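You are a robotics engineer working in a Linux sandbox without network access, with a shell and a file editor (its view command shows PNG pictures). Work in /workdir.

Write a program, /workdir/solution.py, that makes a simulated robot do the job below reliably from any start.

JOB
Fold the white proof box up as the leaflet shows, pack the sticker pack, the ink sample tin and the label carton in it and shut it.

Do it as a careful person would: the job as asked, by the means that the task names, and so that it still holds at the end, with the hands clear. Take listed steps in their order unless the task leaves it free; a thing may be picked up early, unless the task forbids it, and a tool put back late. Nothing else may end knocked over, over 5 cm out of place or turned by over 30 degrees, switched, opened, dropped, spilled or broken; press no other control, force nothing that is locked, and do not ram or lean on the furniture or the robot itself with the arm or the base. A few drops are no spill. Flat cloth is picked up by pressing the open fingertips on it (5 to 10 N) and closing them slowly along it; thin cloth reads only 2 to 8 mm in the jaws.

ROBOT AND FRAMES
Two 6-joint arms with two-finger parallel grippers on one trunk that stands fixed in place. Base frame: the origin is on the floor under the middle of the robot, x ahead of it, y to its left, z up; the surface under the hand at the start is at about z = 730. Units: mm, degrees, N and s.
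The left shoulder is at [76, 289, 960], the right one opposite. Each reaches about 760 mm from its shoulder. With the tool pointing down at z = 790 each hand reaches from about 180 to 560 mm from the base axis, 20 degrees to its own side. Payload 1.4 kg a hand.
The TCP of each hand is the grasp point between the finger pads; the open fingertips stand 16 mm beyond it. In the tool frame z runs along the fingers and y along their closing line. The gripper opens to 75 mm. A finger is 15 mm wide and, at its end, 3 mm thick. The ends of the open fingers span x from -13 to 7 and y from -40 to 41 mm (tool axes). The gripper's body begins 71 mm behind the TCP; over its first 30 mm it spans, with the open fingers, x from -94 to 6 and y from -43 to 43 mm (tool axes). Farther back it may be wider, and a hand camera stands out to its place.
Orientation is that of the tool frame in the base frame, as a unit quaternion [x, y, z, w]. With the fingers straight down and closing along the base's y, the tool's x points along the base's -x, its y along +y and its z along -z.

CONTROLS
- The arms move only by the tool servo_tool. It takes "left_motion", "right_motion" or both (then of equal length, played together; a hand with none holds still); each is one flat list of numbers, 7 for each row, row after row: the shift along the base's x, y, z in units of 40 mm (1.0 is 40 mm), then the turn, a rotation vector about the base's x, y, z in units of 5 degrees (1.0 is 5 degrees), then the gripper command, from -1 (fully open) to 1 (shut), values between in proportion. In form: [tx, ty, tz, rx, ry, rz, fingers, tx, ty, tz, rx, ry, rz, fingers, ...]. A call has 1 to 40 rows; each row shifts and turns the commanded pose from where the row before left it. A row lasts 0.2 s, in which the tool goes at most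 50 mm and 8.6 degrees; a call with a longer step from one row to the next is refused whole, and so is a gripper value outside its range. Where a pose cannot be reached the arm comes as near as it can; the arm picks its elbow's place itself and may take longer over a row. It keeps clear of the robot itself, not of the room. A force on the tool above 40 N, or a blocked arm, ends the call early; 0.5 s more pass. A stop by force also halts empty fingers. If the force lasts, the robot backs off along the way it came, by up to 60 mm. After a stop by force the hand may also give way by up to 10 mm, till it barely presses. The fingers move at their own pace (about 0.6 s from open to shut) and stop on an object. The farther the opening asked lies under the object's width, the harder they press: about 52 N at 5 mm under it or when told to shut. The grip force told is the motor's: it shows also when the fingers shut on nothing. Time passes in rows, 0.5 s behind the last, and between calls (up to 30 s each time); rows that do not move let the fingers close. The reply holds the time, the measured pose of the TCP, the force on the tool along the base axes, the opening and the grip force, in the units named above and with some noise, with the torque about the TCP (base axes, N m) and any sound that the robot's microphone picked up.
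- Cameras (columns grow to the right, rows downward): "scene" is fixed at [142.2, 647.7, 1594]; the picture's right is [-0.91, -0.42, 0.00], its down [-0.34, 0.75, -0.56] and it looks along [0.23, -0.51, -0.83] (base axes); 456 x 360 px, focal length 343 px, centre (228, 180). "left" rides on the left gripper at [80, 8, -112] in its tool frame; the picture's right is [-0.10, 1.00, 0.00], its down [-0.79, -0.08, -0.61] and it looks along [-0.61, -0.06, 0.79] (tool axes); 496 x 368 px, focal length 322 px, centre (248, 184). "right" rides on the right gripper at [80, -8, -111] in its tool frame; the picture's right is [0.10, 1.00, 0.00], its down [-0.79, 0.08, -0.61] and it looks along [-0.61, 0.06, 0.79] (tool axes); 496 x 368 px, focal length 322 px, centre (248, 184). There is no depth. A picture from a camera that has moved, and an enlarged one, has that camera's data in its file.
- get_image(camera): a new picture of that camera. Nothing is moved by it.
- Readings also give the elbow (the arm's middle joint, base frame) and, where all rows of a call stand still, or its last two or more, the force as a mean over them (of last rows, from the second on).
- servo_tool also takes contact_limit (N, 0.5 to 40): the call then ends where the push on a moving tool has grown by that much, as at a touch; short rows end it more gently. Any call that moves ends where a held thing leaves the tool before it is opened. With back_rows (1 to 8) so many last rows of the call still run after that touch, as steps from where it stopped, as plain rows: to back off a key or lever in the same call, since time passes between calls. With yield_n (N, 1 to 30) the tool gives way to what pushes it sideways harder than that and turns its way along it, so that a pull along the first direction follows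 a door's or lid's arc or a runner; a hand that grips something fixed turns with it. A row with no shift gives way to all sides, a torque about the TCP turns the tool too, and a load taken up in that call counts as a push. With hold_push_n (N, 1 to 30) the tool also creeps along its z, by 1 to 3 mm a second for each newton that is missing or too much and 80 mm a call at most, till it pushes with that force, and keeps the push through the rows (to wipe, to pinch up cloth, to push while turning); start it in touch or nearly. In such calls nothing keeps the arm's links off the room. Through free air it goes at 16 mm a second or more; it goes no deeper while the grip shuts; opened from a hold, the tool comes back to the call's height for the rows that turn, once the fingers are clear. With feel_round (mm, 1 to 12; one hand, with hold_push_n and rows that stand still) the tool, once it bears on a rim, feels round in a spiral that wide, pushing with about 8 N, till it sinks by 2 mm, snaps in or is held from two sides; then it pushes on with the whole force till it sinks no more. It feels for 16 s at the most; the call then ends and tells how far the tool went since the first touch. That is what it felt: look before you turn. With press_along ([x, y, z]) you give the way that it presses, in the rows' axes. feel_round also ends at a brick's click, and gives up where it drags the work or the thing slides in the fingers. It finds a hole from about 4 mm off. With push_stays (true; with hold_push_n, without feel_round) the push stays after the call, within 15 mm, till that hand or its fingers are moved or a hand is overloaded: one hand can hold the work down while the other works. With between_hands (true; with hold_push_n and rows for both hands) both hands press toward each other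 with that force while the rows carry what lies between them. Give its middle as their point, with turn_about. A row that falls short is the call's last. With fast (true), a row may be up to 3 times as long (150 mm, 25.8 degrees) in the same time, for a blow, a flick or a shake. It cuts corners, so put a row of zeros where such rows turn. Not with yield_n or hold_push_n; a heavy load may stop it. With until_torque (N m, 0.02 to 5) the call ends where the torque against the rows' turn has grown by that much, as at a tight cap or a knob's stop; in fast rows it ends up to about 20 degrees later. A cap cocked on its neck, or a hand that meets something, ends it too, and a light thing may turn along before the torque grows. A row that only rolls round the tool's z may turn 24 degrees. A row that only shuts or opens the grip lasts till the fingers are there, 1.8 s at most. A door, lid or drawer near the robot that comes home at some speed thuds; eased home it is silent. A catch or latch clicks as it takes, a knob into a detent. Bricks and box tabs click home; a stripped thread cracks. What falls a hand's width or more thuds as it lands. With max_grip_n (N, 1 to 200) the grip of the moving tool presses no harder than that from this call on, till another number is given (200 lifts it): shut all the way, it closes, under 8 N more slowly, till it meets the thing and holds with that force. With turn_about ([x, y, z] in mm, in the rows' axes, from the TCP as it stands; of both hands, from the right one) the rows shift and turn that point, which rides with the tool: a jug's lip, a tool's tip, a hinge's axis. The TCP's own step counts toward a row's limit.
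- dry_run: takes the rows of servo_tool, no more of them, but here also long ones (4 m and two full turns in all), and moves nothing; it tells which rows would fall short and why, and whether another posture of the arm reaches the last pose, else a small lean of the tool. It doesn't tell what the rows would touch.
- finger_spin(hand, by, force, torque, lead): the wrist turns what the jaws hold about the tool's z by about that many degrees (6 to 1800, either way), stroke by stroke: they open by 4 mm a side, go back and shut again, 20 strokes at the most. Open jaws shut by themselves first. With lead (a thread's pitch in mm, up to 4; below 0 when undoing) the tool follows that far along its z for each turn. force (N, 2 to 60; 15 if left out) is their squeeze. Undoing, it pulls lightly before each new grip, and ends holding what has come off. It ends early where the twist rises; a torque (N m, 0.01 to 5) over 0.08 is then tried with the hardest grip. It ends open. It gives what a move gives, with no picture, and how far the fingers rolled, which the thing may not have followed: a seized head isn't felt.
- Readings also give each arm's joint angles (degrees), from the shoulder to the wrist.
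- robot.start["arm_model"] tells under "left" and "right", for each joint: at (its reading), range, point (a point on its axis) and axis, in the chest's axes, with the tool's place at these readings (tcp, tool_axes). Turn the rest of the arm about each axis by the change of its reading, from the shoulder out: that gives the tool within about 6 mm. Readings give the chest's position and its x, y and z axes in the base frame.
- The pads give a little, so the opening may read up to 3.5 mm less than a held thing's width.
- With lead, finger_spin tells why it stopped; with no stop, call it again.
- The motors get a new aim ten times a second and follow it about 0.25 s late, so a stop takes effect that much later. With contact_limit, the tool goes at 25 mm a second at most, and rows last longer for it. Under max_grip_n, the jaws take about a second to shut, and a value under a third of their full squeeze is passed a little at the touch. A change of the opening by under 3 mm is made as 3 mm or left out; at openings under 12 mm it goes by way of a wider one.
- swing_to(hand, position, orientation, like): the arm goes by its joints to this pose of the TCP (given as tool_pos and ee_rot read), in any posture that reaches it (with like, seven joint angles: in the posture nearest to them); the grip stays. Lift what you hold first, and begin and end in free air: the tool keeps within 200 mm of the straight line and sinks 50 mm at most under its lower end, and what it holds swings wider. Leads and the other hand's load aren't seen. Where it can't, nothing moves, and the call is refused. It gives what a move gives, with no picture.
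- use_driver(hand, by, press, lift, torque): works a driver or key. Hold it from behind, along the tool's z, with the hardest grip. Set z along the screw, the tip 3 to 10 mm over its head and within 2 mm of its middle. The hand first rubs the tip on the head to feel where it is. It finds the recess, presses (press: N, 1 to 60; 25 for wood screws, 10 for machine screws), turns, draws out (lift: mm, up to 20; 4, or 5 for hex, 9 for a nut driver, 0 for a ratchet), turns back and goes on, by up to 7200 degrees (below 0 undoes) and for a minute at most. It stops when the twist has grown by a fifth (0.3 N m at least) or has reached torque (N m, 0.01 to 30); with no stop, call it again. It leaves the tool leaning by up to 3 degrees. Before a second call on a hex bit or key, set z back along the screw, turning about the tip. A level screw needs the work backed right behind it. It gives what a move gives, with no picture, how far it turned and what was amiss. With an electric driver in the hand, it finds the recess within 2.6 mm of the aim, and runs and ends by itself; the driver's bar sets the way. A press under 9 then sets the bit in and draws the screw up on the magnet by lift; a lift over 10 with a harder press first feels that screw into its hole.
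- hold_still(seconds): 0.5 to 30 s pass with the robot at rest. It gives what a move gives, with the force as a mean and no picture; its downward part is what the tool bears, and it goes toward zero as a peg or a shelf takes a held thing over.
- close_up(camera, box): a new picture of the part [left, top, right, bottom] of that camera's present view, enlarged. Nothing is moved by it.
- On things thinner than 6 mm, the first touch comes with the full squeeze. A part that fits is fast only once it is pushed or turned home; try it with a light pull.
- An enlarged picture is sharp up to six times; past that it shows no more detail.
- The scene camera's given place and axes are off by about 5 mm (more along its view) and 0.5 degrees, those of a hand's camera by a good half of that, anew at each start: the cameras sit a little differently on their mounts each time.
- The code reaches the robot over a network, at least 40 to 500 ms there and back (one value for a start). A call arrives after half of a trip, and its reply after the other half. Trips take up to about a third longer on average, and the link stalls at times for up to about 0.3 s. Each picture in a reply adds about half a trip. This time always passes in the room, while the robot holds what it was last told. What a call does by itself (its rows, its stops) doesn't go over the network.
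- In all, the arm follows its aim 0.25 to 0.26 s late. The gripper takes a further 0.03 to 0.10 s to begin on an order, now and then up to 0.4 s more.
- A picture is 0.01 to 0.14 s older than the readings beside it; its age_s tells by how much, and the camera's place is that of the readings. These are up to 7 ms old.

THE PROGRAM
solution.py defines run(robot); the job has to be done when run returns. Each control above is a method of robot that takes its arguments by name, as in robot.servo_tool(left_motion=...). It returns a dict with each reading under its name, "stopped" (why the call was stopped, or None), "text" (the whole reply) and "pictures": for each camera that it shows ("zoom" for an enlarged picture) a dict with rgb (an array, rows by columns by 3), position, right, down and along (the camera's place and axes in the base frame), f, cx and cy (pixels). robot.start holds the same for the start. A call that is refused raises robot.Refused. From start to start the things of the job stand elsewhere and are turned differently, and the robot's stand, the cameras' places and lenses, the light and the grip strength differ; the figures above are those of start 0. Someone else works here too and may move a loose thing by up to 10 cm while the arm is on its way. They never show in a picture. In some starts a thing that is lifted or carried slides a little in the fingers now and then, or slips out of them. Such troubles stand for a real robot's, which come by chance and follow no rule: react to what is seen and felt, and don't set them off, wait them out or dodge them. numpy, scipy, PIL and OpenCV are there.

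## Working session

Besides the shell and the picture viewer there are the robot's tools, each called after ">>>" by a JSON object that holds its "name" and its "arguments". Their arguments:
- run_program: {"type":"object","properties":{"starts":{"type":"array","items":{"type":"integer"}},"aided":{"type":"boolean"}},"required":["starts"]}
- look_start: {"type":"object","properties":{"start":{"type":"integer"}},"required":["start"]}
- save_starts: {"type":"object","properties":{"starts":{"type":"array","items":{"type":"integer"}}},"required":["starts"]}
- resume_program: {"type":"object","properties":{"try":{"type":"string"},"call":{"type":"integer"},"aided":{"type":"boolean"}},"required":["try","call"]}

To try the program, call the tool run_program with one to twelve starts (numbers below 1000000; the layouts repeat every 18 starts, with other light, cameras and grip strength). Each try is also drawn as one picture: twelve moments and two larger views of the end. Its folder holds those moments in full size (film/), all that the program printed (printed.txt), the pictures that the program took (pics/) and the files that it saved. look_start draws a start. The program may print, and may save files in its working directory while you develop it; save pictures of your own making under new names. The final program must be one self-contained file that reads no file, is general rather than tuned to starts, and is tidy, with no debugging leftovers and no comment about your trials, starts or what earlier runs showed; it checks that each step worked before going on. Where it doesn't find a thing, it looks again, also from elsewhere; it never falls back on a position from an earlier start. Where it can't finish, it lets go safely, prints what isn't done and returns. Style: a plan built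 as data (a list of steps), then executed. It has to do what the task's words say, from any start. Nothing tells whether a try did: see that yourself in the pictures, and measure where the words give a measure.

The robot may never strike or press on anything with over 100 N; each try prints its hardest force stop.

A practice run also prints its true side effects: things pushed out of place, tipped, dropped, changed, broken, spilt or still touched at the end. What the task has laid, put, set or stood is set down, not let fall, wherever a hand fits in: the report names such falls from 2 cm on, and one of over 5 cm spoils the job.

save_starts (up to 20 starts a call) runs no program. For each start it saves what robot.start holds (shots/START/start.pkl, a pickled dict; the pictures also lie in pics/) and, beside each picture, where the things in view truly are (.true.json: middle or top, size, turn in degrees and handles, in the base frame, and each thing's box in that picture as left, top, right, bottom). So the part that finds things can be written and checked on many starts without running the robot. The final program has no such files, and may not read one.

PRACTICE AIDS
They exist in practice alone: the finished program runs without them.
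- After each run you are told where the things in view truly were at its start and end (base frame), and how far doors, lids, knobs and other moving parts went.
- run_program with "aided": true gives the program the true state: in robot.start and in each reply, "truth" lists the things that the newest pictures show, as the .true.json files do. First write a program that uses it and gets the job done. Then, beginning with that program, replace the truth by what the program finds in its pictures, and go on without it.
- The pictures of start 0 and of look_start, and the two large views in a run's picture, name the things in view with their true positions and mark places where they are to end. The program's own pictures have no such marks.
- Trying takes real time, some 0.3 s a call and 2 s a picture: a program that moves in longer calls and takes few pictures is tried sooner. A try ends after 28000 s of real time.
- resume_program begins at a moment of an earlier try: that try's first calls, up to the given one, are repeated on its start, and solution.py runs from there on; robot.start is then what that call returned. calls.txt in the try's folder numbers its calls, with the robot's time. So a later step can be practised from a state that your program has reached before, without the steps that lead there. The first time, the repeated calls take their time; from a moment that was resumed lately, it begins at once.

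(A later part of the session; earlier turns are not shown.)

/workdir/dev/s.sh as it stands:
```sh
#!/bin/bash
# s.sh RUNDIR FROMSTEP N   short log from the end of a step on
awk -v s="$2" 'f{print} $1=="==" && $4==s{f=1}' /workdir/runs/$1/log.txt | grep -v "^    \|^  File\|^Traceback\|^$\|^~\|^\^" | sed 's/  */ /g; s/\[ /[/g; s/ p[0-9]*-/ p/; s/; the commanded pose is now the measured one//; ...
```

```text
truly, parts that move: white proof box inner wall turns from 90 (shut) to 0 (open) degrees: -0 at the start, -0 to 126.2 on the way, 87.6 at the end; white proof box wall top turns from 90 (shut) to 0 (open) degrees: -0 at the start, -0.2 to 93.2 on the way, 91.6 at the end; white proof box front wall turns from 90 (shut) to 0 (open) degrees: -0 at the start, -2.5 to 91.7 on the way, 89.4 at the end; white proof box left side turns from 90 (shut) to 0 (open) degrees: 0 at the start, 0 to 141.2 on the way, 89.6 at the end; white proof box left front ear turns from 90 (shut) to 0 (open) degrees: -0 at the start, -13.6 to 151.7 on the way, 89.6 at the end; white proof box right front ear turns from 90 (shut) to 0 (open) degrees: -0 at the start, -27.8 to 140.9 on the way, 89.6 at the end; white proof box left back ear turns from 90 (shut) to 0 (open) degrees: 0 at the start, -13.5 to 156.6 on the way, 91.8 at the end; white proof box back wall turns from 90 (shut) to 0 (open) degrees: -0 at the start, -1.5 to 91.1 on the way, 88.9 at the end

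start 133: the program ran to its end; ended at 2242 s after 1073 calls; force stops 2, the hardest at 40 N; side effects: none; picture: runs/110_start133/film.png
truly, at the start (base frame, mm): white proof box middle [381.0, 82.0, 731.0], turned -11.0 degrees; sticker pack middle [390.0, -270.0, 749.0], turned 167.0 degrees; white proof box inside top [381.0, 84.0, 733.0], turned -11.0 degrees; ink sample tin middle [361.0, -353.0, 753.0], turned 164.0 degrees; label carton middle [344.0, -442.0, 752.0], turned 160.0 degrees; white proof box left front ear middle [245.0, -6.0, 731.0], turned to -0.0 degrees (shut 90.0, open 0.0); white proof box front wall middle [359.0, -28.0, 731.0], turned to -0.0 degrees (shut 90.0, open 0.0); white proof box left side middle [266.0, 105.0, 731.0], turned to 0.0 degrees (shut 90.0, open 0.0); white proof box wall top middle [354.0, -55.0, 731.0], turned to -0.0 degrees (shut 90.0, open 0.0); white proof box inner wall middle [348.0, -83.0, 731.0], turned to -0.0 degrees (shut 90.0, open 0.0); proofs board middle [364.0, -359.0, 737.0], turned 164.0 degrees; white proof box left back ear middle [288.0, 214.0, 731.0], turned to 0.0 degrees (shut 90.0, open 0.0); white proof box right front ear middle [474.0, -51.0, 731.0], turned to -0.0 degrees (shut 90.0, open 0.0); white proof box back wall middle [402.0, 192.0, 731.0], turned to -0.0 degrees (shut 90.0, open 0.0); white proof box right side middle [495.0, 60.0, 731.0], turned to 0.0 degrees (shut 90.0, open 0.0); white proof box right back ear middle [517.0, 169.0, 731.0], turned to 0.0 degrees (shut 90.0, open 0.0)
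truly, at the end (base frame, mm): white proof box middle [395.0, 83.0, 731.0], turned 6.0 degrees; sticker pack middle [354.0, 108.0, 743.0], turned -173.0 degrees; white proof box inside top [395.0, 84.0, 733.0], turned 6.0 degrees; proofs board middle [364.0, -359.0, 737.0], turned 164.0 degrees; white proof box back wall middle [385.0, 169.0, 757.0], turned to 89.1 degrees (shut 90.0, open 0.0); white proof box left back ear middle [322.0, 158.0, 757.0], turned to 90.2 degrees (shut 90.0, open 0.0); white proof box right back ear middle [449.0, 172.0, 757.0], turned to 90.0 degrees (shut 90.0, open 0.0); white proof box left front ear middle [342.0, -7.0, 757.0], turned to 89.6 degrees (shut 90.0, open 0.0); white proof box wall top middle [404.0, 0.0, 782.0], turned to 85.9 degrees (shut 90.0, open 0.0); white proof box front wall middle [405.0, -4.0, 757.0], turned to 89.4 degrees (shut 90.0, open 0.0); white proof box inner wall middle [404.0, 3.0, 757.0], turned to 93.3 degrees (shut 90.0, open 0.0); white proof box lid middle [394.0, 88.0, 778.0], turned to 93.2 degrees (shut 90.0, open 0.0); white proof box left side middle [304.0, 72.0, 757.0], turned to 89.5 degrees (shut 90.0, open 0.0); white proof box right lid wing middle [481.0, 96.0, 759.0], turned to 88.9 degrees (shut 90.0, open 0.0)
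truly, parts that move: white proof box left front ear turns from 90 (shut) to 0 (open) degrees: -0 at the start, -2.6 to 151.4 on the way, 89.6 at the end; white proof box front wall turns from 90 (shut) to 0 (open) degrees: -0 at the start, -1.6 to 93.5 on the way, 89.4 at the end; white proof box left side turns from 90 (shut) to 0 (open) degrees: 0 at the start, 0 to 135.7 on the way, 89.5 at the end; white proof box wall top turns from 90 (shut) to 0 (open) degrees: -0 at the start, -0.1 to 87.1 on the way, 85.9 at the end; white proof box inner wall turns from 90 (shut) to 0 (open) degrees: -0 at the start, -0 to 123.7 on the way, 93.3 at the end; white proof box left back ear turns from 90 (shut) to 0 (open) degrees: 0 at the start, -2.5 to 157.2 on the way, 90.2 at the end; white proof box right front ear turns from 90 (shut) to 0 (open) degrees: -0 at the start, -18.1 to 150.6 on the way, 89.6 at the end; white proof box back wall turns from 90 (shut) to 0 (open) degrees: -0 at the start, -1.3 to 90.6 on the way, 89.1 at the end

start 134: the program ran to its end; ended at 1892 s after 991 calls; force stops 0; side effects: none; picture: runs/110_start134/film.png
truly, at the start (base frame, mm): white proof box middle [425.0, 293.0, 731.0], turned 5.0 degrees; sticker pack middle [408.0, -102.0, 749.0], turned 131.0 degrees; white proof box inside top [425.0, 295.0, 733.0], turned 5.0 degrees; ink sample tin middle [336.0, -153.0, 753.0], turned 128.0 degrees; label carton middle [271.0, -215.0, 752.0], turned 124.0 degrees; proofs board middle [335.0, -160.0, 737.0], turned 128.0 degrees; white proof box left side middle [309.0, 283.0, 731.0], turned to 0.0 degrees (shut 90.0, open 0.0); white proof box left front ear middle [319.0, 171.0, 731.0], turned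 to -0.0 degrees (shut 90.0, open 0.0); white proof box front wall middle [435.0, 182.0, 731.0], turned to -0.0 degrees (shut 90.0, open 0.0); white proof box wall top middle [437.0, 153.0, 731.0], turned to -0.0 degrees (shut 90.0, open 0.0); white proof box inner wall middle [440.0, 126.0, 731.0], turned to -0.0 degrees (shut 90.0, open 0.0); white proof box left back ear middle [300.0, 394.0, 731.0], turned to 0.0 degrees (shut 90.0, open 0.0); white proof box back wall middle [416.0, 404.0, 731.0], turned to -0.0 degrees (shut 90.0, open 0.0); white proof box right side middle [541.0, 303.0, 731.0], turned to 0.0 degrees (shut 90.0, open 0.0); white proof box right front ear middle [551.0, 191.0, 731.0], turned to -0.0 degrees (shut 90.0, open 0.0); white proof box left lid wing middle [300.0, 505.0, 731.0], turned to 0.0 degrees (shut 90.0, open 0.0)
truly, at the end (base frame, mm): white proof box middle [387.0, 105.0, 731.0], turned 14.0 degrees; sticker pack middle [347.0, 126.0, 743.0], turned -165.0 degrees; white proof box inside top [387.0, 107.0, 733.0], turned 14.0 degrees; ink sample tin middle [419.0, 144.0, 747.0], turned 85.0 degrees; proofs board middle [335.0, -160.0, 737.0], turned 128.0 degrees; white proof box back wall middle [366.0, 189.0, 757.0], turned to 89.5 degrees (shut 90.0, open 0.0); white proof box right back ear middle [429.0, 201.0, 757.0], turned to 89.6 degrees (shut 90.0, open 0.0); white proof box left back ear middle [305.0, 170.0, 757.0], turned to 90.0 degrees (shut 90.0, open 0.0); white proof box left front ear middle [347.0, 9.0, 757.0], turned to 89.6 degrees (shut 90.0, open 0.0); white proof box wall top middle [408.0, 24.0, 782.0], turned to 83.8 degrees (shut 90.0, open 0.0); white proof box lid middle [386.0, 110.0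, 778.0], turned to 92.9 degrees (shut 90.0, open 0.0); white proof box front wall middle [408.0, 21.0, 757.0], turned to 89.5 degrees (shut 90.0, open 0.0); white proof box inner wall middle [407.0, 28.0, 758.0], turned to 95.4 degrees (shut 90.0, open 0.0); white proof box right lid wing middle [470.0, 129.0, 759.0], turned to 91.5 degrees (shut 90.0, open 0.0); white proof box left side middle [298.0, 83.0, 757.0], turned to 89.5 degrees (shut 90.0, open 0.0); white proof box right side middle [476.0, 127.0, 757.0], turned to 89.5 degrees (shut 90.0, open 0.0)
truly, parts that move: white proof box left side turns from 90 (shut) to 0 (open) degrees: 0 at the start, 0 to 141.9 on the way, 89.5 at the end; white proof box left front ear turns from 90 (shut) to 0 (open) degrees: -0 at the start, -16.3 to 151.7 on the way, 89.6 at the end; white proof box front wall turns from 90 (shut) to 0 (open) degrees: -0 at the start, -1.1 to 93.9 on the way, 89.5 at the end; white proof box wall top turns from 90 (shut) to 0 (open) degrees: -0 at the start, -0.4 to 84 on the way, 83.8 at the end; white proof box inner wall turns from 90 (shut) to 0 (open) degrees: -0 at the start, -0 to 127.2 on the way, 95.4 at the end; white proof box left back ear turns from 90 (shut) to 0 (open) degrees: 0 at the start, -16.3 to 157.4 on the way, 90 at the end; white proof box back wall turns from 90 (shut) to 0 (open) degrees: -0 at the start, -1.4 to 90.6 on the way, 89.5 at the end; white proof box right side turns from 90 (shut) to 0 (open) degrees: 0 at the start, 0 to 140.4 on the way, 89.5 at the end

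start 135: the program ran to its end; ended at 2103 s after 1089 calls; force stops 3, the hardest at 40 N; side effects: none; picture: runs/110_start135/film.png
truly, at the start (base frame, mm): white proof box middle [474.0, 153.0, 731.0], turned -15.0 degrees; sticker pack middle [500.0, -378.0, 749.0], turned 29.0 degrees; white proof box inside top [475.0, 154.0, 733.0], turned -15.0 degrees; ink sample tin middle [466.0, -297.0, 753.0], turned 26.0 degrees; label carton middle [419.0, -220.0, 752.0], turned 22.0 degrees; white proof box left front ear middle [333.0, 74.0, 731.0], turned to -0.0 degrees (shut 90.0, open 0.0); white proof box left side middle [362.0, 182.0, 731.0], turned to 0.0 degrees (shut 90.0, open 0.0); white proof box wall top middle [439.0, 17.0, 731.0], turned to -0.0 degrees (shut 90.0, open 0.0); white proof box inner wall middle [432.0, -10.0, 731.0], turned to -0.0 degrees (shut 90.0, open 0.0); white proof box front wall middle [446.0, 45.0, 731.0], turned to -0.0 degrees (shut 90.0, open 0.0); proofs board middle [460.0, -294.0, 737.0], turned 26.0 degrees; white proof box left back ear middle [390.0, 290.0, 731.0], turned to 0.0 degrees (shut 90.0, open 0.0); white proof box right front ear middle [559.0, 14.0, 731.0], turned to -0.0 degrees (shut 90.0, open 0.0); white proof box back wall middle [503.0, 261.0, 731.0], turned to -0.0 degrees (shut 90.0, open 0.0); white proof box right side middle [587.0, 123.0, 731.0], turned to 0.0 degrees (shut 90.0, open 0.0); white proof box left lid wing middle [428.0, 394.0, 731.0], turned to 0.0 degrees (shut 90.0, open 0.0)
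truly, at the end (base frame, mm): white proof box middle [412.0, 103.0, 731.0], turned 17.0 degrees; white proof box inside top [411.0, 105.0, 733.0], turned 17.0 degrees; proofs board middle [460.0, -294.0, 737.0], turned 26.0 degrees; white proof box back wall middle [387.0, 187.0, 757.0], turned to 87.7 degrees (shut 90.0, open 0.0); white proof box left back ear middle [327.0, 164.0, 756.0], turned to 90.8 degrees (shut 90.0, open 0.0); white proof box right back ear middle [449.0, 201.0, 757.0], turned to 90.8 degrees (shut 90.0, open 0.0); white proof box wall top middle [436.0, 23.0, 781.0], turned to 92.7 degrees (shut 90.0, open 0.0); white proof box lid middle [410.0, 110.0, 779.0], turned to 93.8 degrees (shut 90.0, open 0.0); white proof box front wall middle [437.0, 20.0, 757.0], turned to 89.4 degrees (shut 90.0, open 0.0); white proof box inner wall middle [435.0, 27.0, 757.0], turned to 86.5 degrees (shut 90.0, open 0.0); white proof box left lid wing middle [327.0, 82.0, 760.0], turned to 89.6 degrees (shut 90.0, open 0.0); white proof box left side middle [324.0, 77.0, 757.0], turned to 90.2 degrees (shut 90.0, open 0.0); white proof box right lid wing middle [492.0, 132.0, 760.0], turned to 95.1 degrees (shut 90.0, open 0.0); white proof box right side middle [500.0, 129.0, 757.0], turned to 89.7 degrees (shut 90.0, open 0.0)
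truly, parts that move: white proof box left front ear turns from 90 (shut) to 0 (open) degrees: -0 at the start, -8.1 to 151.5 on the way, 89.6 at the end; white proof box left side turns from 90 (shut) to 0 (open) degrees: 0 at the start, 0 to 138.5 on the way, 90.2 at the end; white proof box wall top turns from 90 (shut) to 0 (open) degrees: -0 at the start, -0.2 to 94.8 on the way, 92.7 at the end; white proof box inner wall turns from 90 (shut) to 0 (open) degrees: -0 at the start, -0 to 126.4 on the way, 86.5 at the end; white proof box front wall turns from 90 (shut) to 0 (open) degrees: -0 at the start, -2.2 to 93.3 on the way, 89.4 at the end; white proof box left back ear turns from 90 (shut) to 0 (open) degrees: 0 at the start, -8.1 to 157.1 on the way, 90.8 at the end; white proof box right front ear turns from 90 (shut) to 0 (open) degrees: -0 at the start, -25.7 to 151.1 on the way, 89.6 at the end; white proof box back wall turns from 90 (shut) to 0 (open) degrees: -0 at the start, -1.5 to 90.5 on the way, 87.7 at the end

start 136: the program ran to its end; ended at 2404 s after 1223 calls; force stops 0; side effects: none; picture: runs/110_start136/film.png
truly, at the start (base frame, mm): white proof box middle [382.0, 142.0, 731.0], turned 3.0 degrees; sticker pack middle [514.0, -198.0, 749.0], turned 161.0 degrees; white proof box inside top [382.0, 144.0, 733.0], turned 3.0 degrees; ink sample tin middle [476.0, -277.0, 753.0], turned 158.0 degrees; label carton middle [450.0, -364.0, 752.0], turned 154.0 degrees; white proof box left front ear middle [272.0, 23.0, 731.0], turned to -0.0 degrees (shut 90.0, open 0.0); white proof box wall top middle [390.0, 3.0, 731.0], turned to -0.0 degrees (shut 90.0, open 0.0); white proof box front wall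 middle [389.0, 31.0, 731.0], turned to -0.0 degrees (shut 90.0, open 0.0); white proof box left side middle [265.0, 135.0, 731.0], turned to -0.0 degrees (shut 90.0, open 0.0); white proof box inner wall middle [392.0, -25.0, 731.0], turned to -0.0 degrees (shut 90.0, open 0.0); proofs board middle [479.0, -284.0, 737.0], turned 158.0 degrees; white proof box left back ear middle [259.0, 246.0, 731.0], turned to 0.0 degrees (shut 90.0, open 0.0); white proof box right front ear middle [505.0, 37.0, 731.0], turned to -0.0 degrees (shut 90.0, open 0.0); white proof box back wall middle [375.0, 254.0, 731.0], turned to -0.0 degrees (shut 90.0, open 0.0); white proof box right side middle [498.0, 150.0, 731.0], turned to 0.0 degrees (shut 90.0, open 0.0); white proof box right back ear middle [491.0, 261.0, 731.0], turned to 0.0 degrees (shut 90.0, open 0.0)
truly, at the end (base frame, mm): white proof box middle [373.0, 100.0, 731.0], turned 14.0 degrees; sticker pack middle [332.0, 120.0, 743.0], turned -166.0 degrees; white proof box inside top [372.0, 101.0, 733.0], turned 14.0 degrees; ink sample tin middle [415.0, 144.0, 747.0], turned -118.0 degrees; proofs board middle [479.0, -284.0, 737.0], turned 158.0 degrees; white proof box back wall middle [351.0, 184.0, 757.0], turned to 88.5 degrees (shut 90.0, open 0.0); white proof box right back ear middle [414.0, 196.0, 757.0], turned to 89.5 degrees (shut 90.0, open 0.0); white proof box left back ear middle [291.0, 165.0, 756.0], turned to 89.7 degrees (shut 90.0, open 0.0); white proof box left front ear middle [334.0, 4.0, 756.0], turned to 89.6 degrees (shut 90.0, open 0.0); white proof box wall top middle [393.0, 19.0, 782.0], turned to 88.4 degrees (shut 90.0, open 0.0); white proof box lid middle [371.0, 106.0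, 778.0], turned to 93.8 degrees (shut 90.0, open 0.0); white proof box front wall middle [394.0, 16.0, 757.0], turned to 89.4 degrees (shut 90.0, open 0.0); white proof box inner wall middle [392.0, 23.0, 757.0], turned to 90.7 degrees (shut 90.0, open 0.0); white proof box right lid wing middle [455.0, 125.0, 759.0], turned to 93.0 degrees (shut 90.0, open 0.0); white proof box left side middle [284.0, 77.0, 757.0], turned to 91.0 degrees (shut 90.0, open 0.0); white proof box right side middle [461.0, 123.0, 757.0], turned to 89.6 degrees (shut 90.0, open 0.0)
truly, parts that move: white proof box left front ear turns from 90 (shut) to 0 (open) degrees: -0 at the start, -20.1 to 151.1 on the way, 89.6 at the end; white proof box wall top turns from 90 (shut) to 0 (open) degrees: -0 at the start, -0.4 to 90.2 on the way, 88.4 at the end; white proof box front wall turns from 90 (shut) to 0 (open) degrees: -0 at the start, -2.3 to 93.9 on the way, 89.4 at the end; white proof box left side turns from 90 (shut) to 0 (open) degrees: -0 at the start, -0 to 143.3 on the way, 91 at the end; white proof box inner wall turns from 90 (shut) to 0 (open) degrees: -0 at the start, -0 to 127.6 on the way, 90.7 at the end; white proof box left back ear turns from 90 (shut) to 0 (open) degrees: 0 at the start, -20.1 to 157.2 on the way, 89.7 at the end; white proof box right front ear turns from 90 (shut) to 0 (open) degrees: -0 at the start, -26.6 to 150.5 on the way, 89.6 at the end; white proof box back wall turns from 90 (shut) to 0 (open) degrees: -0 at the start, -2.1 to 90.6 on the way, 88.5 at the end

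start 137: the program ran to its end; ended at 1999 s after 1083 calls; force stops 0; side effects: none; picture: runs/110_start137/film.png
truly, at the start (base frame, mm): white proof box middle [343.0, 19.0, 731.0], turned 6.0 degrees; sticker pack middle [423.0, -231.0, 749.0], turned -158.0 degrees; white proof box inside top [343.0, 20.0, 733.0], turned 6.0 degrees; ink sample tin middle [447.0, -316.0, 753.0], turned -161.0 degrees; label carton middle [485.0, -399.0, 752.0], turned -165.0 degrees; white proof box left side middle [227.0, 6.0, 731.0], turned to 0.0 degrees (shut 90.0, open 0.0); white proof box left back ear middle [216.0, 117.0, 731.0], turned to 0.0 degrees (shut 90.0, open 0.0); white proof box back wall middle [331.0, 130.0, 731.0], turned to -0.0 degrees (shut 90.0, open 0.0); white proof box left front ear middle [239.0, -105.0, 731.0], turned to -0.0 degrees (shut 90.0, open 0.0); white proof box front wall middle [354.0, -93.0, 731.0], turned to -0.0 degrees (shut 90.0, open 0.0); proofs board middle [453.0, -320.0, 737.0], turned -161.0 degrees; white proof box wall top middle [357.0, -121.0, 731.0], turned to -0.0 degrees (shut 90.0, open 0.0); white proof box right side middle [459.0, 31.0, 731.0], turned to 0.0 degrees (shut 90.0, open 0.0); white proof box inner wall middle [360.0, -149.0, 731.0], turned to -0.0 degrees (shut 90.0, open 0.0); white proof box right back ear middle [447.0, 141.0, 731.0], turned to 0.0 degrees (shut 90.0, open 0.0); white proof box right front ear middle [470.0, -81.0, 731.0], turned to -0.0 degrees (shut 90.0, open 0.0)
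truly, at the end (base frame, mm): white proof box middle [375.0, 92.0, 731.0], turned -1.0 degrees; sticker pack middle [332.0, 127.0, 743.0], turned 179.0 degrees; white proof box inside top [375.0, 94.0, 733.0], turned -1.0 degrees; proofs board middle [453.0, -319.0, 737.0], turned -161.0 degrees; white proof box left back ear middle [313.0, 176.0, 757.0], turned to 91.6 degrees (shut 90.0, open 0.0); white proof box back wall middle [377.0, 180.0, 757.0], turned to 87.9 degrees (shut 90.0, open 0.0); white proof box right back ear middle [441.0, 173.0, 757.0], turned to 91.9 degrees (shut 90.0, open 0.0); white proof box wall top middle [373.0, 9.0, 782.0], turned to 82.0 degrees (shut 90.0, open 0.0); white proof box left front ear middle [311.0, 10.0, 757.0], turned to 89.6 degrees (shut 90.0, open 0.0); white proof box front wall middle [373.0, 5.0, 757.0], turned to 89.5 degrees (shut 90.0, open 0.0); white proof box inner wall middle [373.0, 13.0, 758.0], turned to 97.1 degrees (shut 90.0, open 0.0); white proof box lid middle [375.0, 99.0, 779.0], turned to 93.9 degrees (shut 90.0, open 0.0); white proof box left lid wing middle [288.0, 99.0, 759.0], turned to 88.1 degrees (shut 90.0, open 0.0); white proof box left side middle [283.0, 95.0, 757.0], turned to 89.5 degrees (shut 90.0, open 0.0); white proof box right lid wing middle [462.0, 94.0, 759.0], turned to 90.5 degrees (shut 90.0, open 0.0)
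truly, parts that move: white proof box left side turns from 90 (shut) to 0 (open) degrees: 0 at the start, 0 to 138.8 on the way, 89.5 at the end; white proof box left back ear turns from 90 (shut) to 0 (open) degrees: 0 at the start, -6.5 to 157.3 on the way, 91.6 at the end; white proof box back wall turns from 90 (shut) to 0 (open) degrees: -0 at the start, -0.4 to 90.8 on the way, 87.9 at the end; white proof box left front ear turns from 90 (shut) to 0 (open) degrees: -0 at the start, -6.3 to 150.9 on the way, 89.6 at the end; white proof box front wall turns from 90 (shut) to 0 (open) degrees: -0 at the start, -0.7 to 92.5 on the way, 89.5 at the end; white proof box wall top turns from 90 (shut) to 0 (open) degrees: -0 at the start, -0.2 to 82.7 on the way, 82 at the end; white proof box right side turns from 90 (shut) to 0 (open) degrees: 0 at the start, 0 to 143.3 on the way, 89.7 at the end; white proof box inner wall turns from 90 (shut) to 0 (open) degrees: -0 at the start, -0 to 124.9 on the way, 97.1 at the end

start 138: the program ran to its end; ended at 2523 s after 1179 calls; force stops 0; side effects: none; picture: runs/110_start138/film.png
truly, at the start (base frame, mm): white proof box middle [481.0, 125.0, 731.0], turned 36.0 degrees; sticker pack middle [351.0, -285.0, 749.0], turned -76.0 degrees; white proof box inside top [480.0, 126.0, 733.0], turned 36.0 degrees; ink sample tin middle [438.0, -273.0, 753.0], turned -79.0 degrees; label carton middle [525.0, -247.0, 752.0], turned -83.0 degrees; white proof box left back ear middle [322.0, 147.0, 731.0], turned to 0.0 degrees (shut 90.0, open 0.0); white proof box left side middle [387.0, 56.0, 731.0], turned to 0.0 degrees (shut 90.0, open 0.0); proofs board middle [442.0, -267.0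, 737.0], turned -79.0 degrees; white proof box left lid wing middle [265.0, 242.0, 731.0], turned to 0.0 degrees (shut 90.0, open 0.0); white proof box back wall middle [416.0, 215.0, 731.0], turned to -0.0 degrees (shut 90.0, open 0.0); white proof box left front ear middle [453.0, -35.0, 731.0], turned to -0.0 degrees (shut 90.0, open 0.0); white proof box lid middle [354.0, 302.0, 731.0], turned to 0.0 degrees (shut 90.0, open 0.0); white proof box front wall middle [547.0, 34.0, 731.0], turned to -0.0 degrees (shut 90.0, open 0.0); white proof box wall top middle [564.0, 11.0, 731.0], turned to -0.0 degrees (shut 90.0, open 0.0); white proof box right back ear middle [511.0, 283.0, 731.0], turned to 0.0 degrees (shut 90.0, open 0.0); white proof box right side middle [576.0, 193.0, 731.0], turned to 0.0 degrees (shut 90.0, open 0.0)
truly, at the end (base frame, mm): white proof box middle [393.0, 90.0, 731.0], turned 7.0 degrees; white proof box inside top [392.0, 92.0, 733.0], turned 7.0 degrees; ink sample tin middle [433.0, 125.0, 747.0], turned 6.0 degrees; label carton middle [412.0, 66.0, 746.0], turned -173.0 degrees; proofs board middle [442.0, -267.0, 737.0], turned -79.0 degrees; white proof box back wall middle [382.0, 177.0, 757.0], turned to 87.7 degrees (shut 90.0, open 0.0); white proof box left back ear middle [319.0, 165.0, 757.0], turned to 90.8 degrees (shut 90.0, open 0.0); white proof box right back ear middle [446.0, 180.0, 756.0], turned to 90.4 degrees (shut 90.0, open 0.0); white proof box left front ear middle [341.0, 0.0, 757.0], turned to 89.6 degrees (shut 90.0, open 0.0); white proof box wall top middle [403.0, 7.0, 782.0], turned to 82.7 degrees (shut 90.0, open 0.0); white proof box front wall middle [403.0, 4.0, 757.0], turned to 89.5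 degrees (shut 90.0, open 0.0); white proof box inner wall middle [402.0, 11.0, 758.0], turned to 96.5 degrees (shut 90.0, open 0.0); white proof box lid middle [392.0, 97.0, 778.0], turned to 94.6 degrees (shut 90.0, open 0.0); white proof box left lid wing middle [305.0, 84.0, 759.0], turned to 87.9 degrees (shut 90.0, open 0.0); white proof box left side middle [302.0, 79.0, 757.0], turned to 89.7 degrees (shut 90.0, open 0.0); white proof box right lid wing middle [479.0, 105.0, 759.0], turned to 89.1 degrees (shut 90.0, open 0.0)
truly, parts that move: white proof box left back ear turns from 90 (shut) to 0 (open) degrees: 0 at the start, -13 to 157.9 on the way, 90.8 at the end; white proof box left side turns from 90 (shut) to 0 (open) degrees: 0 at the start, 0 to 140.8 on the way, 89.7 at the end; white proof box left lid wing turns from 90 (shut) to 0 (open) degrees: 0 at the start, 0 to 145.5 on the way, 87.9 at the end; white proof box back wall turns from 90 (shut) to 0 (open) degrees: -0 at the start, -1.6 to 90.6 on the way, 87.7 at the end; white proof box left front ear turns from 90 (shut) to 0 (open) degrees: -0 at the start, -13 to 126.6 on the way, 89.6 at the end; white proof box lid turns from 90 (shut) to 0 (open) degrees: 0 at the start, -0.6 to 94.6 on the way, 94.6 at the end; white proof box front wall turns from 90 (shut) to 0 (open) degrees: -0 at the start, -1 to 96.7 on the way, 89.5 at the end; white proof box wall top turns from 90 (shut) to 0 (open) degrees: -0 at the start, -0.4 to 83 on the way, 82.7 at the end

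start 141: the program ran to its end; ended at 2460 s after 1159 calls; force stops 0; side effects: none; picture: runs/110_start141/film.png
truly, at the start (base frame, mm): white proof box middle [302.0, 73.0, 731.0], turned -21.0 degrees; sticker pack middle [386.0, -317.0, 749.0], turned -71.0 degrees; white proof box inside top [302.0, 74.0, 733.0], turned -21.0 degrees; ink sample tin middle [472.0, -298.0, 753.0], turned -74.0 degrees; label carton middle [556.0, -265.0, 752.0], turned -78.0 degrees; white proof box front wall middle [261.0, -32.0, 731.0], turned to -0.0 degrees (shut 90.0, open 0.0); white proof box wall top middle [251.0, -58.0, 731.0], turned to -0.0 degrees (shut 90.0, open 0.0); white proof box inner wall middle [241.0, -84.0, 731.0], turned to -0.0 degrees (shut 90.0, open 0.0); white proof box right front ear middle [370.0, -74.0, 731.0], turned to -0.0 degrees (shut 90.0, open 0.0); white proof box left side middle [193.0, 115.0, 731.0], turned to 0.0 degrees (shut 90.0, open 0.0); white proof box right side middle [410.0, 31.0, 731.0], turned to 0.0 degrees (shut 90.0, open 0.0); white proof box back wall middle [342.0, 177.0, 731.0], turned to -0.0 degrees (shut 90.0, open 0.0); white proof box left back ear middle [233.0, 218.0, 731.0], turned to 0.0 degrees (shut 90.0, open 0.0); white proof box right back ear middle [450.0, 135.0, 731.0], turned to 0.0 degrees (shut 90.0, open 0.0); white proof box lid middle [380.0, 276.0, 731.0], turned to 0.0 degrees (shut 90.0, open 0.0); white proof box left lid wing middle [282.0, 318.0, 731.0], turned to 0.0 degrees (shut 90.0, open 0.0)
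truly, at the end (base frame, mm): white proof box middle [363.0, 87.0, 731.0], turned 7.0 degrees; white proof box inside top [362.0, 88.0, 733.0], turned 7.0 degrees; label carton middle [383.0, 61.0, 746.0], turned -172.0 degrees; proofs board middle [476.0, -292.0, 737.0], turned -74.0 degrees; white proof box back wall middle [351.0, 173.0, 757.0], turned to 89.3 degrees (shut 90.0, open 0.0); white proof box left back ear middle [289.0, 161.0, 757.0], turned to 89.5 degrees (shut 90.0, open 0.0); white proof box right back ear middle [415.0, 177.0, 757.0], turned to 89.7 degrees (shut 90.0, open 0.0); white proof box left front ear middle [312.0, -4.0, 757.0], turned to 89.6 degrees (shut 90.0, open 0.0); white proof box wall top middle [374.0, 4.0, 782.0], turned to 84.9 degrees (shut 90.0, open 0.0); white proof box front wall middle [374.0, 0.0, 757.0], turned to 89.5 degrees (shut 90.0, open 0.0); white proof box inner wall middle [373.0, 8.0, 757.0], turned to 94.2 degrees (shut 90.0, open 0.0); white proof box lid middle [362.0, 92.0, 778.0], turned to 93.0 degrees (shut 90.0, open 0.0); white proof box left side middle [272.0, 75.0, 757.0], turned to 89.5 degrees (shut 90.0, open 0.0); white proof box right lid wing middle [448.0, 101.0, 759.0], turned to 91.2 degrees (shut 90.0, open 0.0); white proof box right side middle [454.0, 98.0, 757.0], turned to 89.5 degrees (shut 90.0, open 0.0)
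truly, parts that move: white proof box front wall turns from 90 (shut) to 0 (open) degrees: -0 at the start, -2.9 to 96.7 on the way, 89.5 at the end; white proof box wall top turns from 90 (shut) to 0 (open) degrees: -0 at the start, -0.3 to 85.5 on the way, 84.9 at the end; white proof box inner wall turns from 90 (shut) to 0 (open) degrees: -0 at the start, -0 to 123.3 on the way, 94.2 at the end; white proof box right front ear turns from 90 (shut) to 0 (open) degrees: -0 at the start, -5 to 150.8 on the way, 89.6 at the end; white proof box left side turns from 90 (shut) to 0 (open) degrees: 0 at the start, 0 to 143 on the way, 89.5 at the end; white proof box right side turns from 90 (shut) to 0 (open) degrees: 0 at the start, 0 to 138 on the way, 89.5 at the end; white proof box back wall turns from 90 (shut) to 0 (open) degrees: -0 at the start, -1.6 to 90.6 on the way, 89.3 at the end; white proof box left back ear turns from 90 (shut) to 0 (open) degrees: 0 at the start, -19.4 to 157.7 on the way, 89.5 at the end

start 142: the program ran to its end; ended at 2121 s after 1074 calls; force stops 0; side effects: none; picture: runs/110_start142/film.png
truly, at the start (base frame, mm): white proof box middle [454.0, 100.0, 731.0], turned -12.0 degrees; sticker pack middle [530.0, -173.0, 749.0], turned -135.0 degrees; white proof box inside top [454.0, 102.0, 733.0], turned -12.0 degrees; ink sample tin middle [585.0, -242.0, 753.0], turned -138.0 degrees; label carton middle [651.0, -303.0, 752.0], turned -142.0 degrees; white proof box left front ear middle [317.0, 13.0, 731.0], turned to -0.0 degrees (shut 90.0, open 0.0); white proof box left side middle [339.0, 123.0, 731.0], turned to 0.0 degrees (shut 90.0, open 0.0); white proof box inner wall middle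 [420.0, -65.0, 731.0], turned to -0.0 degrees (shut 90.0, open 0.0); proofs board middle [592.0, -242.0, 737.0], turned -138.0 degrees; white proof box wall top middle [425.0, -37.0, 731.0], turned to -0.0 degrees (shut 90.0, open 0.0); white proof box left back ear middle [362.0, 232.0, 731.0], turned to 0.0 degrees (shut 90.0, open 0.0); white proof box front wall middle [431.0, -9.0, 731.0], turned to -0.0 degrees (shut 90.0, open 0.0); white proof box right front ear middle [545.0, -34.0, 731.0], turned to -0.0 degrees (shut 90.0, open 0.0); white proof box back wall middle [476.0, 210.0, 731.0], turned to -0.0 degrees (shut 90.0, open 0.0); white proof box left lid wing middle [394.0, 338.0, 731.0], turned to 0.0 degrees (shut 90.0, open 0.0); white proof box right side middle [568.0, 77.0, 731.0], turned to 0.0 degrees (shut 90.0, open 0.0)
truly, at the end (base frame, mm): white proof box middle [384.0, 81.0, 731.0], turned 8.0 degrees; sticker pack middle [349.0, 108.0, 743.0], turned -172.0 degrees; white proof box inside top [384.0, 82.0, 733.0], turned 8.0 degrees; ink sample tin middle [423.0, 114.0, 747.0], turned -146.0 degrees; label carton middle [400.0, 52.0, 746.0], turned -173.0 degrees; white proof box back wall middle [372.0, 166.0, 757.0], turned to 89.8 degrees (shut 90.0, open 0.0); white proof box left back ear middle [310.0, 155.0, 757.0], turned to 89.6 degrees (shut 90.0, open 0.0); white proof box left front ear middle [333.0, -10.0, 757.0], turned to 89.6 degrees (shut 90.0, open 0.0); proofs board middle [592.0, -242.0, 737.0], turned -138.0 degrees; white proof box wall top middle [395.0, -2.0, 782.0], turned to 88.3 degrees (shut 90.0, open 0.0); white proof box right back ear middle [436.0, 172.0, 757.0], turned to 89.7 degrees (shut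 90.0, open 0.0); white proof box front wall middle [395.0, -6.0, 757.0], turned to 89.4 degrees (shut 90.0, open 0.0); white proof box inner wall middle [394.0, 2.0, 757.0], turned to 90.9 degrees (shut 90.0, open 0.0); white proof box lid middle [383.0, 86.0, 778.0], turned to 92.5 degrees (shut 90.0, open 0.0); white proof box left side middle [293.0, 68.0, 757.0], turned to 89.5 degrees (shut 90.0, open 0.0)
truly, parts that move: white proof box left front ear turns from 90 (shut) to 0 (open) degrees: -0 at the start, -9.6 to 151.4 on the way, 89.6 at the end; white proof box left side turns from 90 (shut) to 0 (open) degrees: 0 at the start, 0 to 138.9 on the way, 89.5 at the end; white proof box inner wall turns from 90 (shut) to 0 (open) degrees: -0 at the start, -0 to 127.4 on the way, 90.9 at the end; white proof box wall top turns from 90 (shut) to 0 (open) degrees: -0 at the start, -0.4 to 89.6 on the way, 88.3 at the end; white proof box left back ear turns from 90 (shut) to 0 (open) degrees: 0 at the start, -9.5 to 157.1 on the way, 89.6 at the end; white proof box front wall turns from 90 (shut) to 0 (open) degrees: -0 at the start, -2.8 to 90.8 on the way, 89.4 at the end; white proof box right front ear turns from 90 (shut) to 0 (open) degrees: -0 at the start, -27.8 to 150.7 on the way, 89.6 at the end; white proof box back wall turns from 90 (shut) to 0 (open) degrees: -0 at the start, -1.5 to 90.6 on the way, 89.8 at the end

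start 146: the program ran to its end; ended at 3599 s after 1743 calls; force stops 0; side effects: none; picture: runs/110_start146/film.png
truly, at the start (base frame, mm): white proof box middle [322.0, 91.0, 731.0], turned -19.0 degrees; sticker pack middle [495.0, -217.0, 749.0], turned 105.0 degrees; white proof box inside top [323.0, 93.0, 733.0], turned -19.0 degrees; ink sample tin middle [408.0, -229.0, 753.0], turned 102.0 degrees; label carton middle [322.0, -256.0, 752.0], turned 98.0 degrees; proofs board middle [404.0, -235.0, 737.0], turned 102.0 degrees; white proof box front wall middle [285.0, -14.0, 731.0], turned to -0.0 degrees (shut 90.0, open 0.0); white proof box left side middle [212.0, 130.0, 731.0], turned to 0.0 degrees (shut 90.0, open 0.0); white proof box wall top middle [276.0, -41.0, 731.0], turned to -0.0 degrees (shut 90.0, open 0.0); white proof box inner wall middle [266.0, -67.0, 731.0], turned to -0.0 degrees (shut 90.0, open 0.0); white proof box right front ear middle [395.0, -54.0, 731.0], turned to -0.0 degrees (shut 90.0, open 0.0); white proof box right side middle [432.0, 52.0, 731.0], turned to 0.0 degrees (shut 90.0, open 0.0); white proof box back wall middle [360.0, 197.0, 731.0], turned to -0.0 degrees (shut 90.0, open 0.0); white proof box left back ear middle [250.0, 235.0, 731.0], turned to 0.0 degrees (shut 90.0, open 0.0); white proof box right back ear middle [469.0, 157.0, 731.0], turned to 0.0 degrees (shut 90.0, open 0.0); white proof box lid middle [395.0, 297.0, 731.0], turned to 0.0 degrees (shut 90.0, open 0.0)
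truly, at the end (base frame, mm): white proof box middle [351.0, 28.0, 731.0], turned 0.0 degrees; sticker pack middle [321.0, 61.0, 743.0], turned 0.0 degrees; white proof box inside top [351.0, 30.0, 733.0], turned 0.0 degrees; ink sample tin middle [392.0, 58.0, 747.0], turned 103.0 degrees; label carton middle [365.0, 0.0, 746.0], turned 1.0 degrees; proofs board middle [404.0, -235.0, 737.0], turned 102.0 degrees; white proof box wall top middle [350.0, -55.0, 782.0], turned to 78.5 degrees (shut 90.0, open 0.0); white proof box front wall middle [350.0, -58.0, 757.0], turned to 89.6 degrees (shut 90.0, open 0.0); white proof box left front ear middle [288.0, -55.0, 757.0], turned to 89.6 degrees (shut 90.0, open 0.0); white proof box inner wall middle [350.0, -51.0, 758.0], turned to 100.5 degrees (shut 90.0, open 0.0); white proof box lid middle [351.0, 33.0, 782.0], turned to 89.6 degrees (shut 90.0, open 0.0); white proof box back wall middle [352.0, 115.0, 757.0], turned to 90.3 degrees (shut 90.0, open 0.0); white proof box left back ear middle [288.0, 110.0, 757.0], turned to 94.1 degrees (shut 90.0, open 0.0); white proof box left lid wing middle [265.0, 30.0, 762.0], turned to 93.1 degrees (shut 90.0, open 0.0); white proof box left side middle [259.0, 29.0, 757.0], turned to 89.2 degrees (shut 90.0, open 0.0); white proof box right lid wing middle [456.0, 29.0, 788.0], turned to -18.8 degrees (shut 90.0, open 0.0)
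truly, parts that move: white proof box front wall turns from 90 (shut) to 0 (open) degrees: -0 at the start, -2.5 to 108.4 on the way, 89.6 at the end; white proof box left side turns from 90 (shut) to 0 (open) degrees: 0 at the start, 0 to 134.3 on the way, 89.2 at the end; white proof box wall top turns from 90 (shut) to 0 (open) degrees: -0 at the start, -2.8 to 79.4 on the way, 78.5 at the end; white proof box inner wall turns from 90 (shut) to 0 (open) degrees: -0 at the start, -0 to 144.4 on the way, 100.5 at the end; white proof box right front ear turns from 90 (shut) to 0 (open) degrees: -0 at the start, -7.5 to 169.6 on the way, 89.6 at the end; white proof box right side turns from 90 (shut) to 0 (open) degrees: 0 at the start, 0 to 139.7 on the way, 89.1 at the end; white proof box back wall turns from 90 (shut) to 0 (open) degrees: -0 at the start, -1.3 to 91.5 on the way, 90.3 at the end; white proof box left back ear turns from 90 (shut) to 0 (open) degrees: 0 at the start, -1.2 to 157.8 on the way, 94.1 at the end
```

```bash
cd /workdir; W=170 bash dev/s.sh 110_start129 9 60; echo; W=170 bash dev/s.sh 110_start147 9 40
```

```text
 transfer[180,-30,0,0] p131 [461 6 9.2] s0.81
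 OLD HOLD
 T 1051 HOLD off0 (90, -55) [493 154.7][493 154.7] R[-77 48.6] w0 lid15 p132 [-3 -2 -0.3] BW=44
 T 1058 [114 86 ][145 54.5] R[-77 48.6] w0 lid15 p133 [-3 -2 -0.3] BW=67 LID=13
 T 1061 [85 88.8][117 57.6] R[-77 48.6] w0 lid15 p134 [-3 -2 -0.3] BW=83 LID=16
 T 1066 [59 75.9][91 45.3] R[-77 47.9] w0 lid15 p135 [-3 -2 -0.3] BW=91 LID=40 FL=64
 T 1071 [47 75.7][78 44 ] R[-82 46.3] w0 lid15 p136 [-0 -13 -0.3] BW=91 LID=40 FL=64
 T 1076 [48 74.3][82 46.2] R[-82 46.2] w0 lid15 p137 [-0 -13 -0.3] BW=91 LID=40 FL=64
 T 1081 [47 73.8][83 48.9] R[-82 46.2] w0 lid15 p138 [-0 -13 -0.3] BW=92 LID=40 FL=64
 T 1083 [46 73.6][83 48.6] R[-83 45.9] w0 lid15 p139 [-0 -14 -0.3] BW=92 LID=40 FL=64
 T 1090 SIGHT felt53 [49 75.6][86 50.2] R[-73 257.7] w0 lid67 p141 [-1 -13 -0.3] BW=91 LID=40 FL=64
PRINT Once more, since the lid has not come down
== 1094 trouble
 lower_lid[45] p143 [467 -26 9.8] s0 BW=41(45) LID=25(19) LW=80(80)
 lower_lid[45] p145 [468 -27 9.7] s0.76
 T 1117 HOLD off0 (90, -50) [497 151.8][561 151.6] R[-88 38 ] w22 lid23 p146 [-3 -0 -0.7] BW=45
 T 1125 [110 89 ][143 61 ] R[-87 37.4] w22 lid23 p147 [-3 -0 -0.7] BW=68 LID=21
 T 1128 [82 87.5][115 59.8] R[-87 37.7] w22 lid23 p148 [-3 -0 -0.7] BW=83 LID=24
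 T 1133 [59 77.4][93 50.1] R[-88 37.7] w22 lid23 p149 [-2 -2 -0.7] BW=91 LID=40
 T 1138 [49 75.9][82 47.8] R[-96 37.6] w22 lid23 p150 [1 -10 -1.7] BW=91 LID=40
 T 1143 [48 75.4][81 47.7] R[-96 37.4] w22 lid23 p151 [1 -11 -1.7] BW=91 LID=40
 T 1148 [48 73.5][84 48.9] R[-97 37.5] w22 lid23 p152 [1 -11 -1.7] BW=92 LID=40
 T 1150 [47 73.6][83 48.8] R[-98 37.4] w22 lid23 p153 [1 -12 -1.7] BW=91 LID=40
 T 1157 SIGHT felt51 [50 75.7][86 50.5] R[-72 255.1] w0 lid51 p155 [1 -12 -1.7] BW=91 LID=40 FL=64
 T 1167 [48 75.8][83 50.6] R[-64 137.5] w0 lid51 p156 [0 -14 -1.7] BW=91 LID=40 FL=64
 T 1173 [41 75.8][77 50.9] R[-57 128.1] w0 lid52 p157 [2 -25 -0.7] BW=91 LID=37 FL=64
 T 1179 [44 72.9][81 49.1] R[-54 123 ] w0 lid53 p158 [2 -25 -0.7] BW=91 LID=37 FL=64
 T 1185 [48 66.7][86 46.2] R[-55 114.8] w0 lid57 p159 [2 -25 -0.7] BW=91 LID=38 FL=64
 T 1189 [39 65.5][80 51.9] R[-65 86.4] w0 lid69 p160 [3 -34 -0.7] BW=91 LID=40 FL=64
 T 1195 [39 64.8][82 59.4] R[-72 54.2] w0 lid80 p161 [3 -34 -0.7] BW=91 LID=40 FL=64
 T 1201 SIGHT felt68 [46 65.2][86 49 ] R[-72 256.4] w0 lid65 p163 [4 -34 -0.7] BW=91 LID=30 FL=64
PRINT Once more, since the lid has not come down
== 1205 trouble
 lower_lid[40] p166 [476 -78 11.5] s0 BW=40(45) LID=26(20)
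 route hold2 2/2 [476 -78 11.5] -> [460 40 0.] 1s
 carry[0,25,1,-20] p167 [468 -15 6.2] s0 BW=40(45) LID=25(20)
 route hold2 2/2 [468 -15 6.2] -> [420 0 0.] 0s
 carry[0,25,-1,0] p168 [420 5 0.7] s0 LID=25(20)
 carry[0,25,-1,0] p170 [422 7 0.9] s0.77
 T 1253 HOLD off0 (90, -55) [473 151.4][473 151.4] R[-85 37 ] w22 lid22 p171 [-2 -2 0.1] BW=44
 T 1263 [111 87.1][139 53 ] R[-85 37 ] w22 lid22 p172 [-3 -2 0.1] BW=65 LID=21
 T 1266 [82 86.6][111 52.9] R[-85 37.] w22 lid22 p173 [-3 -2 0.1] BW=81 LID=24
 T 1271 [54 77.9][82 44 ] R[-86 34.2] w22 lid22 p174 [-2 -7 -0.9] BW=91 LID=40
 T 1276 [51 76.8][81 45.1] R[-87 33.7] w23 lid22 p175 [-1 -9 -1.9] BW=91 LID=40
 T 1281 [48 76.6][82 48.6] R[-89 33.7] w23 lid22 p176 [-0 -11 -1.9] BW=91 LID=40
 T 1286 [46 74.7][82 49.4] R[-91 33.7] w23 lid22 p177 [0 -13 -2.9] BW=91 LID=40
 T 1288 [45 74.5][82 49.3] R[-91 33.7] w23 lid22 p178 [0 -13 -2.9] BW=91 LID=40
 T 1295 SIGHT felt51 [47 77.7][83 52.3] R[-101 257.6] w0 lid51 p180 [0 -14 -1.9] BW=91 LID=40 FL=64
 T 1306 [46 77.6][83 52.] R[-63 138 ] w0 lid51 p181 [0 -15 -1.9] BW=91 LID=40 FL=64
 T 1312 [41 78.3][77 52.7] R[-58 127.3] w0 lid52 p182 [0 -24 -1.9] BW=91 LID=37 FL=64
 T 1317 [44 74.2][81 49.9] R[-53 124.2] w0 lid53 p183 [0 -24 -1.9] BW=91 LID=37 FL=64
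 T 1323 [46 68.7][85 47.5] R[-55 117.8] w0 lid57 p184 [0 -24 -1.9] BW=91 LID=39 FL=64
 T 1328 [40 67.4][82 54.1] R[-67 85.6] w0 lid68 p185 [1 -30 -0.9] BW=91 LID=41 FL=64
 T 1332 [40 66.8][83 61.9] R[-72 56.5] w0 lid80 p186 [1 -30 -0.9] BW=91 LID=41 FL=64
 T 1338 SIGHT felt68 [46 64.2][87 47.8] R[-101 256.1] w0 lid65 p188 [-0 -35 -0.9] BW=90 LID=28 FL=64
PRINT Once more, since the lid has not come down
== 1342 trouble
st):
RuntimeError: enough
end 1342 t2409

 transfer[0,-40,0,0] p135 [454 43 8.6] s0 RFE=84(90)
 OLD HOLD
 T 1050 HOLD off0 (90, -55) [456 154.5][456 154.5] R[-79 49.5] w0 lid16 p136 [-2 -1 -0.6] BW=43
 T 1055 [114 85 ][145 53.6] R[-79 49 ] w0 lid16 p137 [-2 -1 -0.6] BW=66 LID=14
 T 1058 [82 88.6][113 57.2] R[-79 49 ] w0 lid16 p138 [-2 -1 -0.6] BW=85 LID=17
 T 1063 [57 76.3][88 45.6] R[-79 49 ] w0 lid16 p139 [-2 -1 -0.6] BW=91 LID=46 FL=60
 T 1068 [51 72 ][83 41.1] R[-79 49 ] w0 lid16 p140 [-2 -2 -0.6] BW=90 LID=56 FL=60
 T 1070 [49 68.8][83 40.9] R[-79 49 ] w0 lid16 p141 [-2 -2 -0.6] BW=90 LID=62 FL=60
 T 1072 [46 66.6][83 41.7] R[-79 48.6] w0 lid16 p142 [-2 -2 -0.6] BW=90 LID=67 FL=60
 T 1074 [46 66.2][83 41.2] R[-79 48.8] w0 lid16 p143 [-2 -2 -0.6] BW=90 LID=67 FL=60
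 T 1081 SIGHT felt64 [49 65.6][86 40.9] R[-76 255.7] w0 lid67 p145 [-4 -0 -0.6] BW=90 LID=67 FL=60
 T 1092 [49 65.6][86 40.9] R[-83 95.5] w0 lid67 p146 [-4 -0 -0.6] BW=90 LID=68 FL=62
 T 1096 [47 65.7][84 41.2] R[-75 82.9] w0 lid68 p147 [-4 -0 -0.6] BW=90 LID=69 FL=87
 T 1098 [47 65.6][84 41.4] R[-68 81.3] w0 lid69 p148 [-4 -0 -0.6] BW=90 LID=69 FL=104
 T 1102 [47 63.3][85 42 ] R[-68 72.] w0 lid73 p149 [-4 -0 -0.6] BW=90 LID=72 FL=111
 T 1106 [45 60.8][84 41.6] R[-69 62 ] w0 lid77 p150 [-4 -0 -0.6] BW=90 LID=75 FL=110
 T 1110 [43 58.5][84 41.6] R[-71 53.2] w0 lid80 p151 [-3 -1 -0.6] BW=90 LID=79 FL=108
 press_lid[90,-30] p153 [455 41 8.7] s0 BW=86(89) LID=96(94) FL=51(86) RFE=85(90)
== 1133 10 shut the lid and tuck its flap in
end 1134 t2219
```

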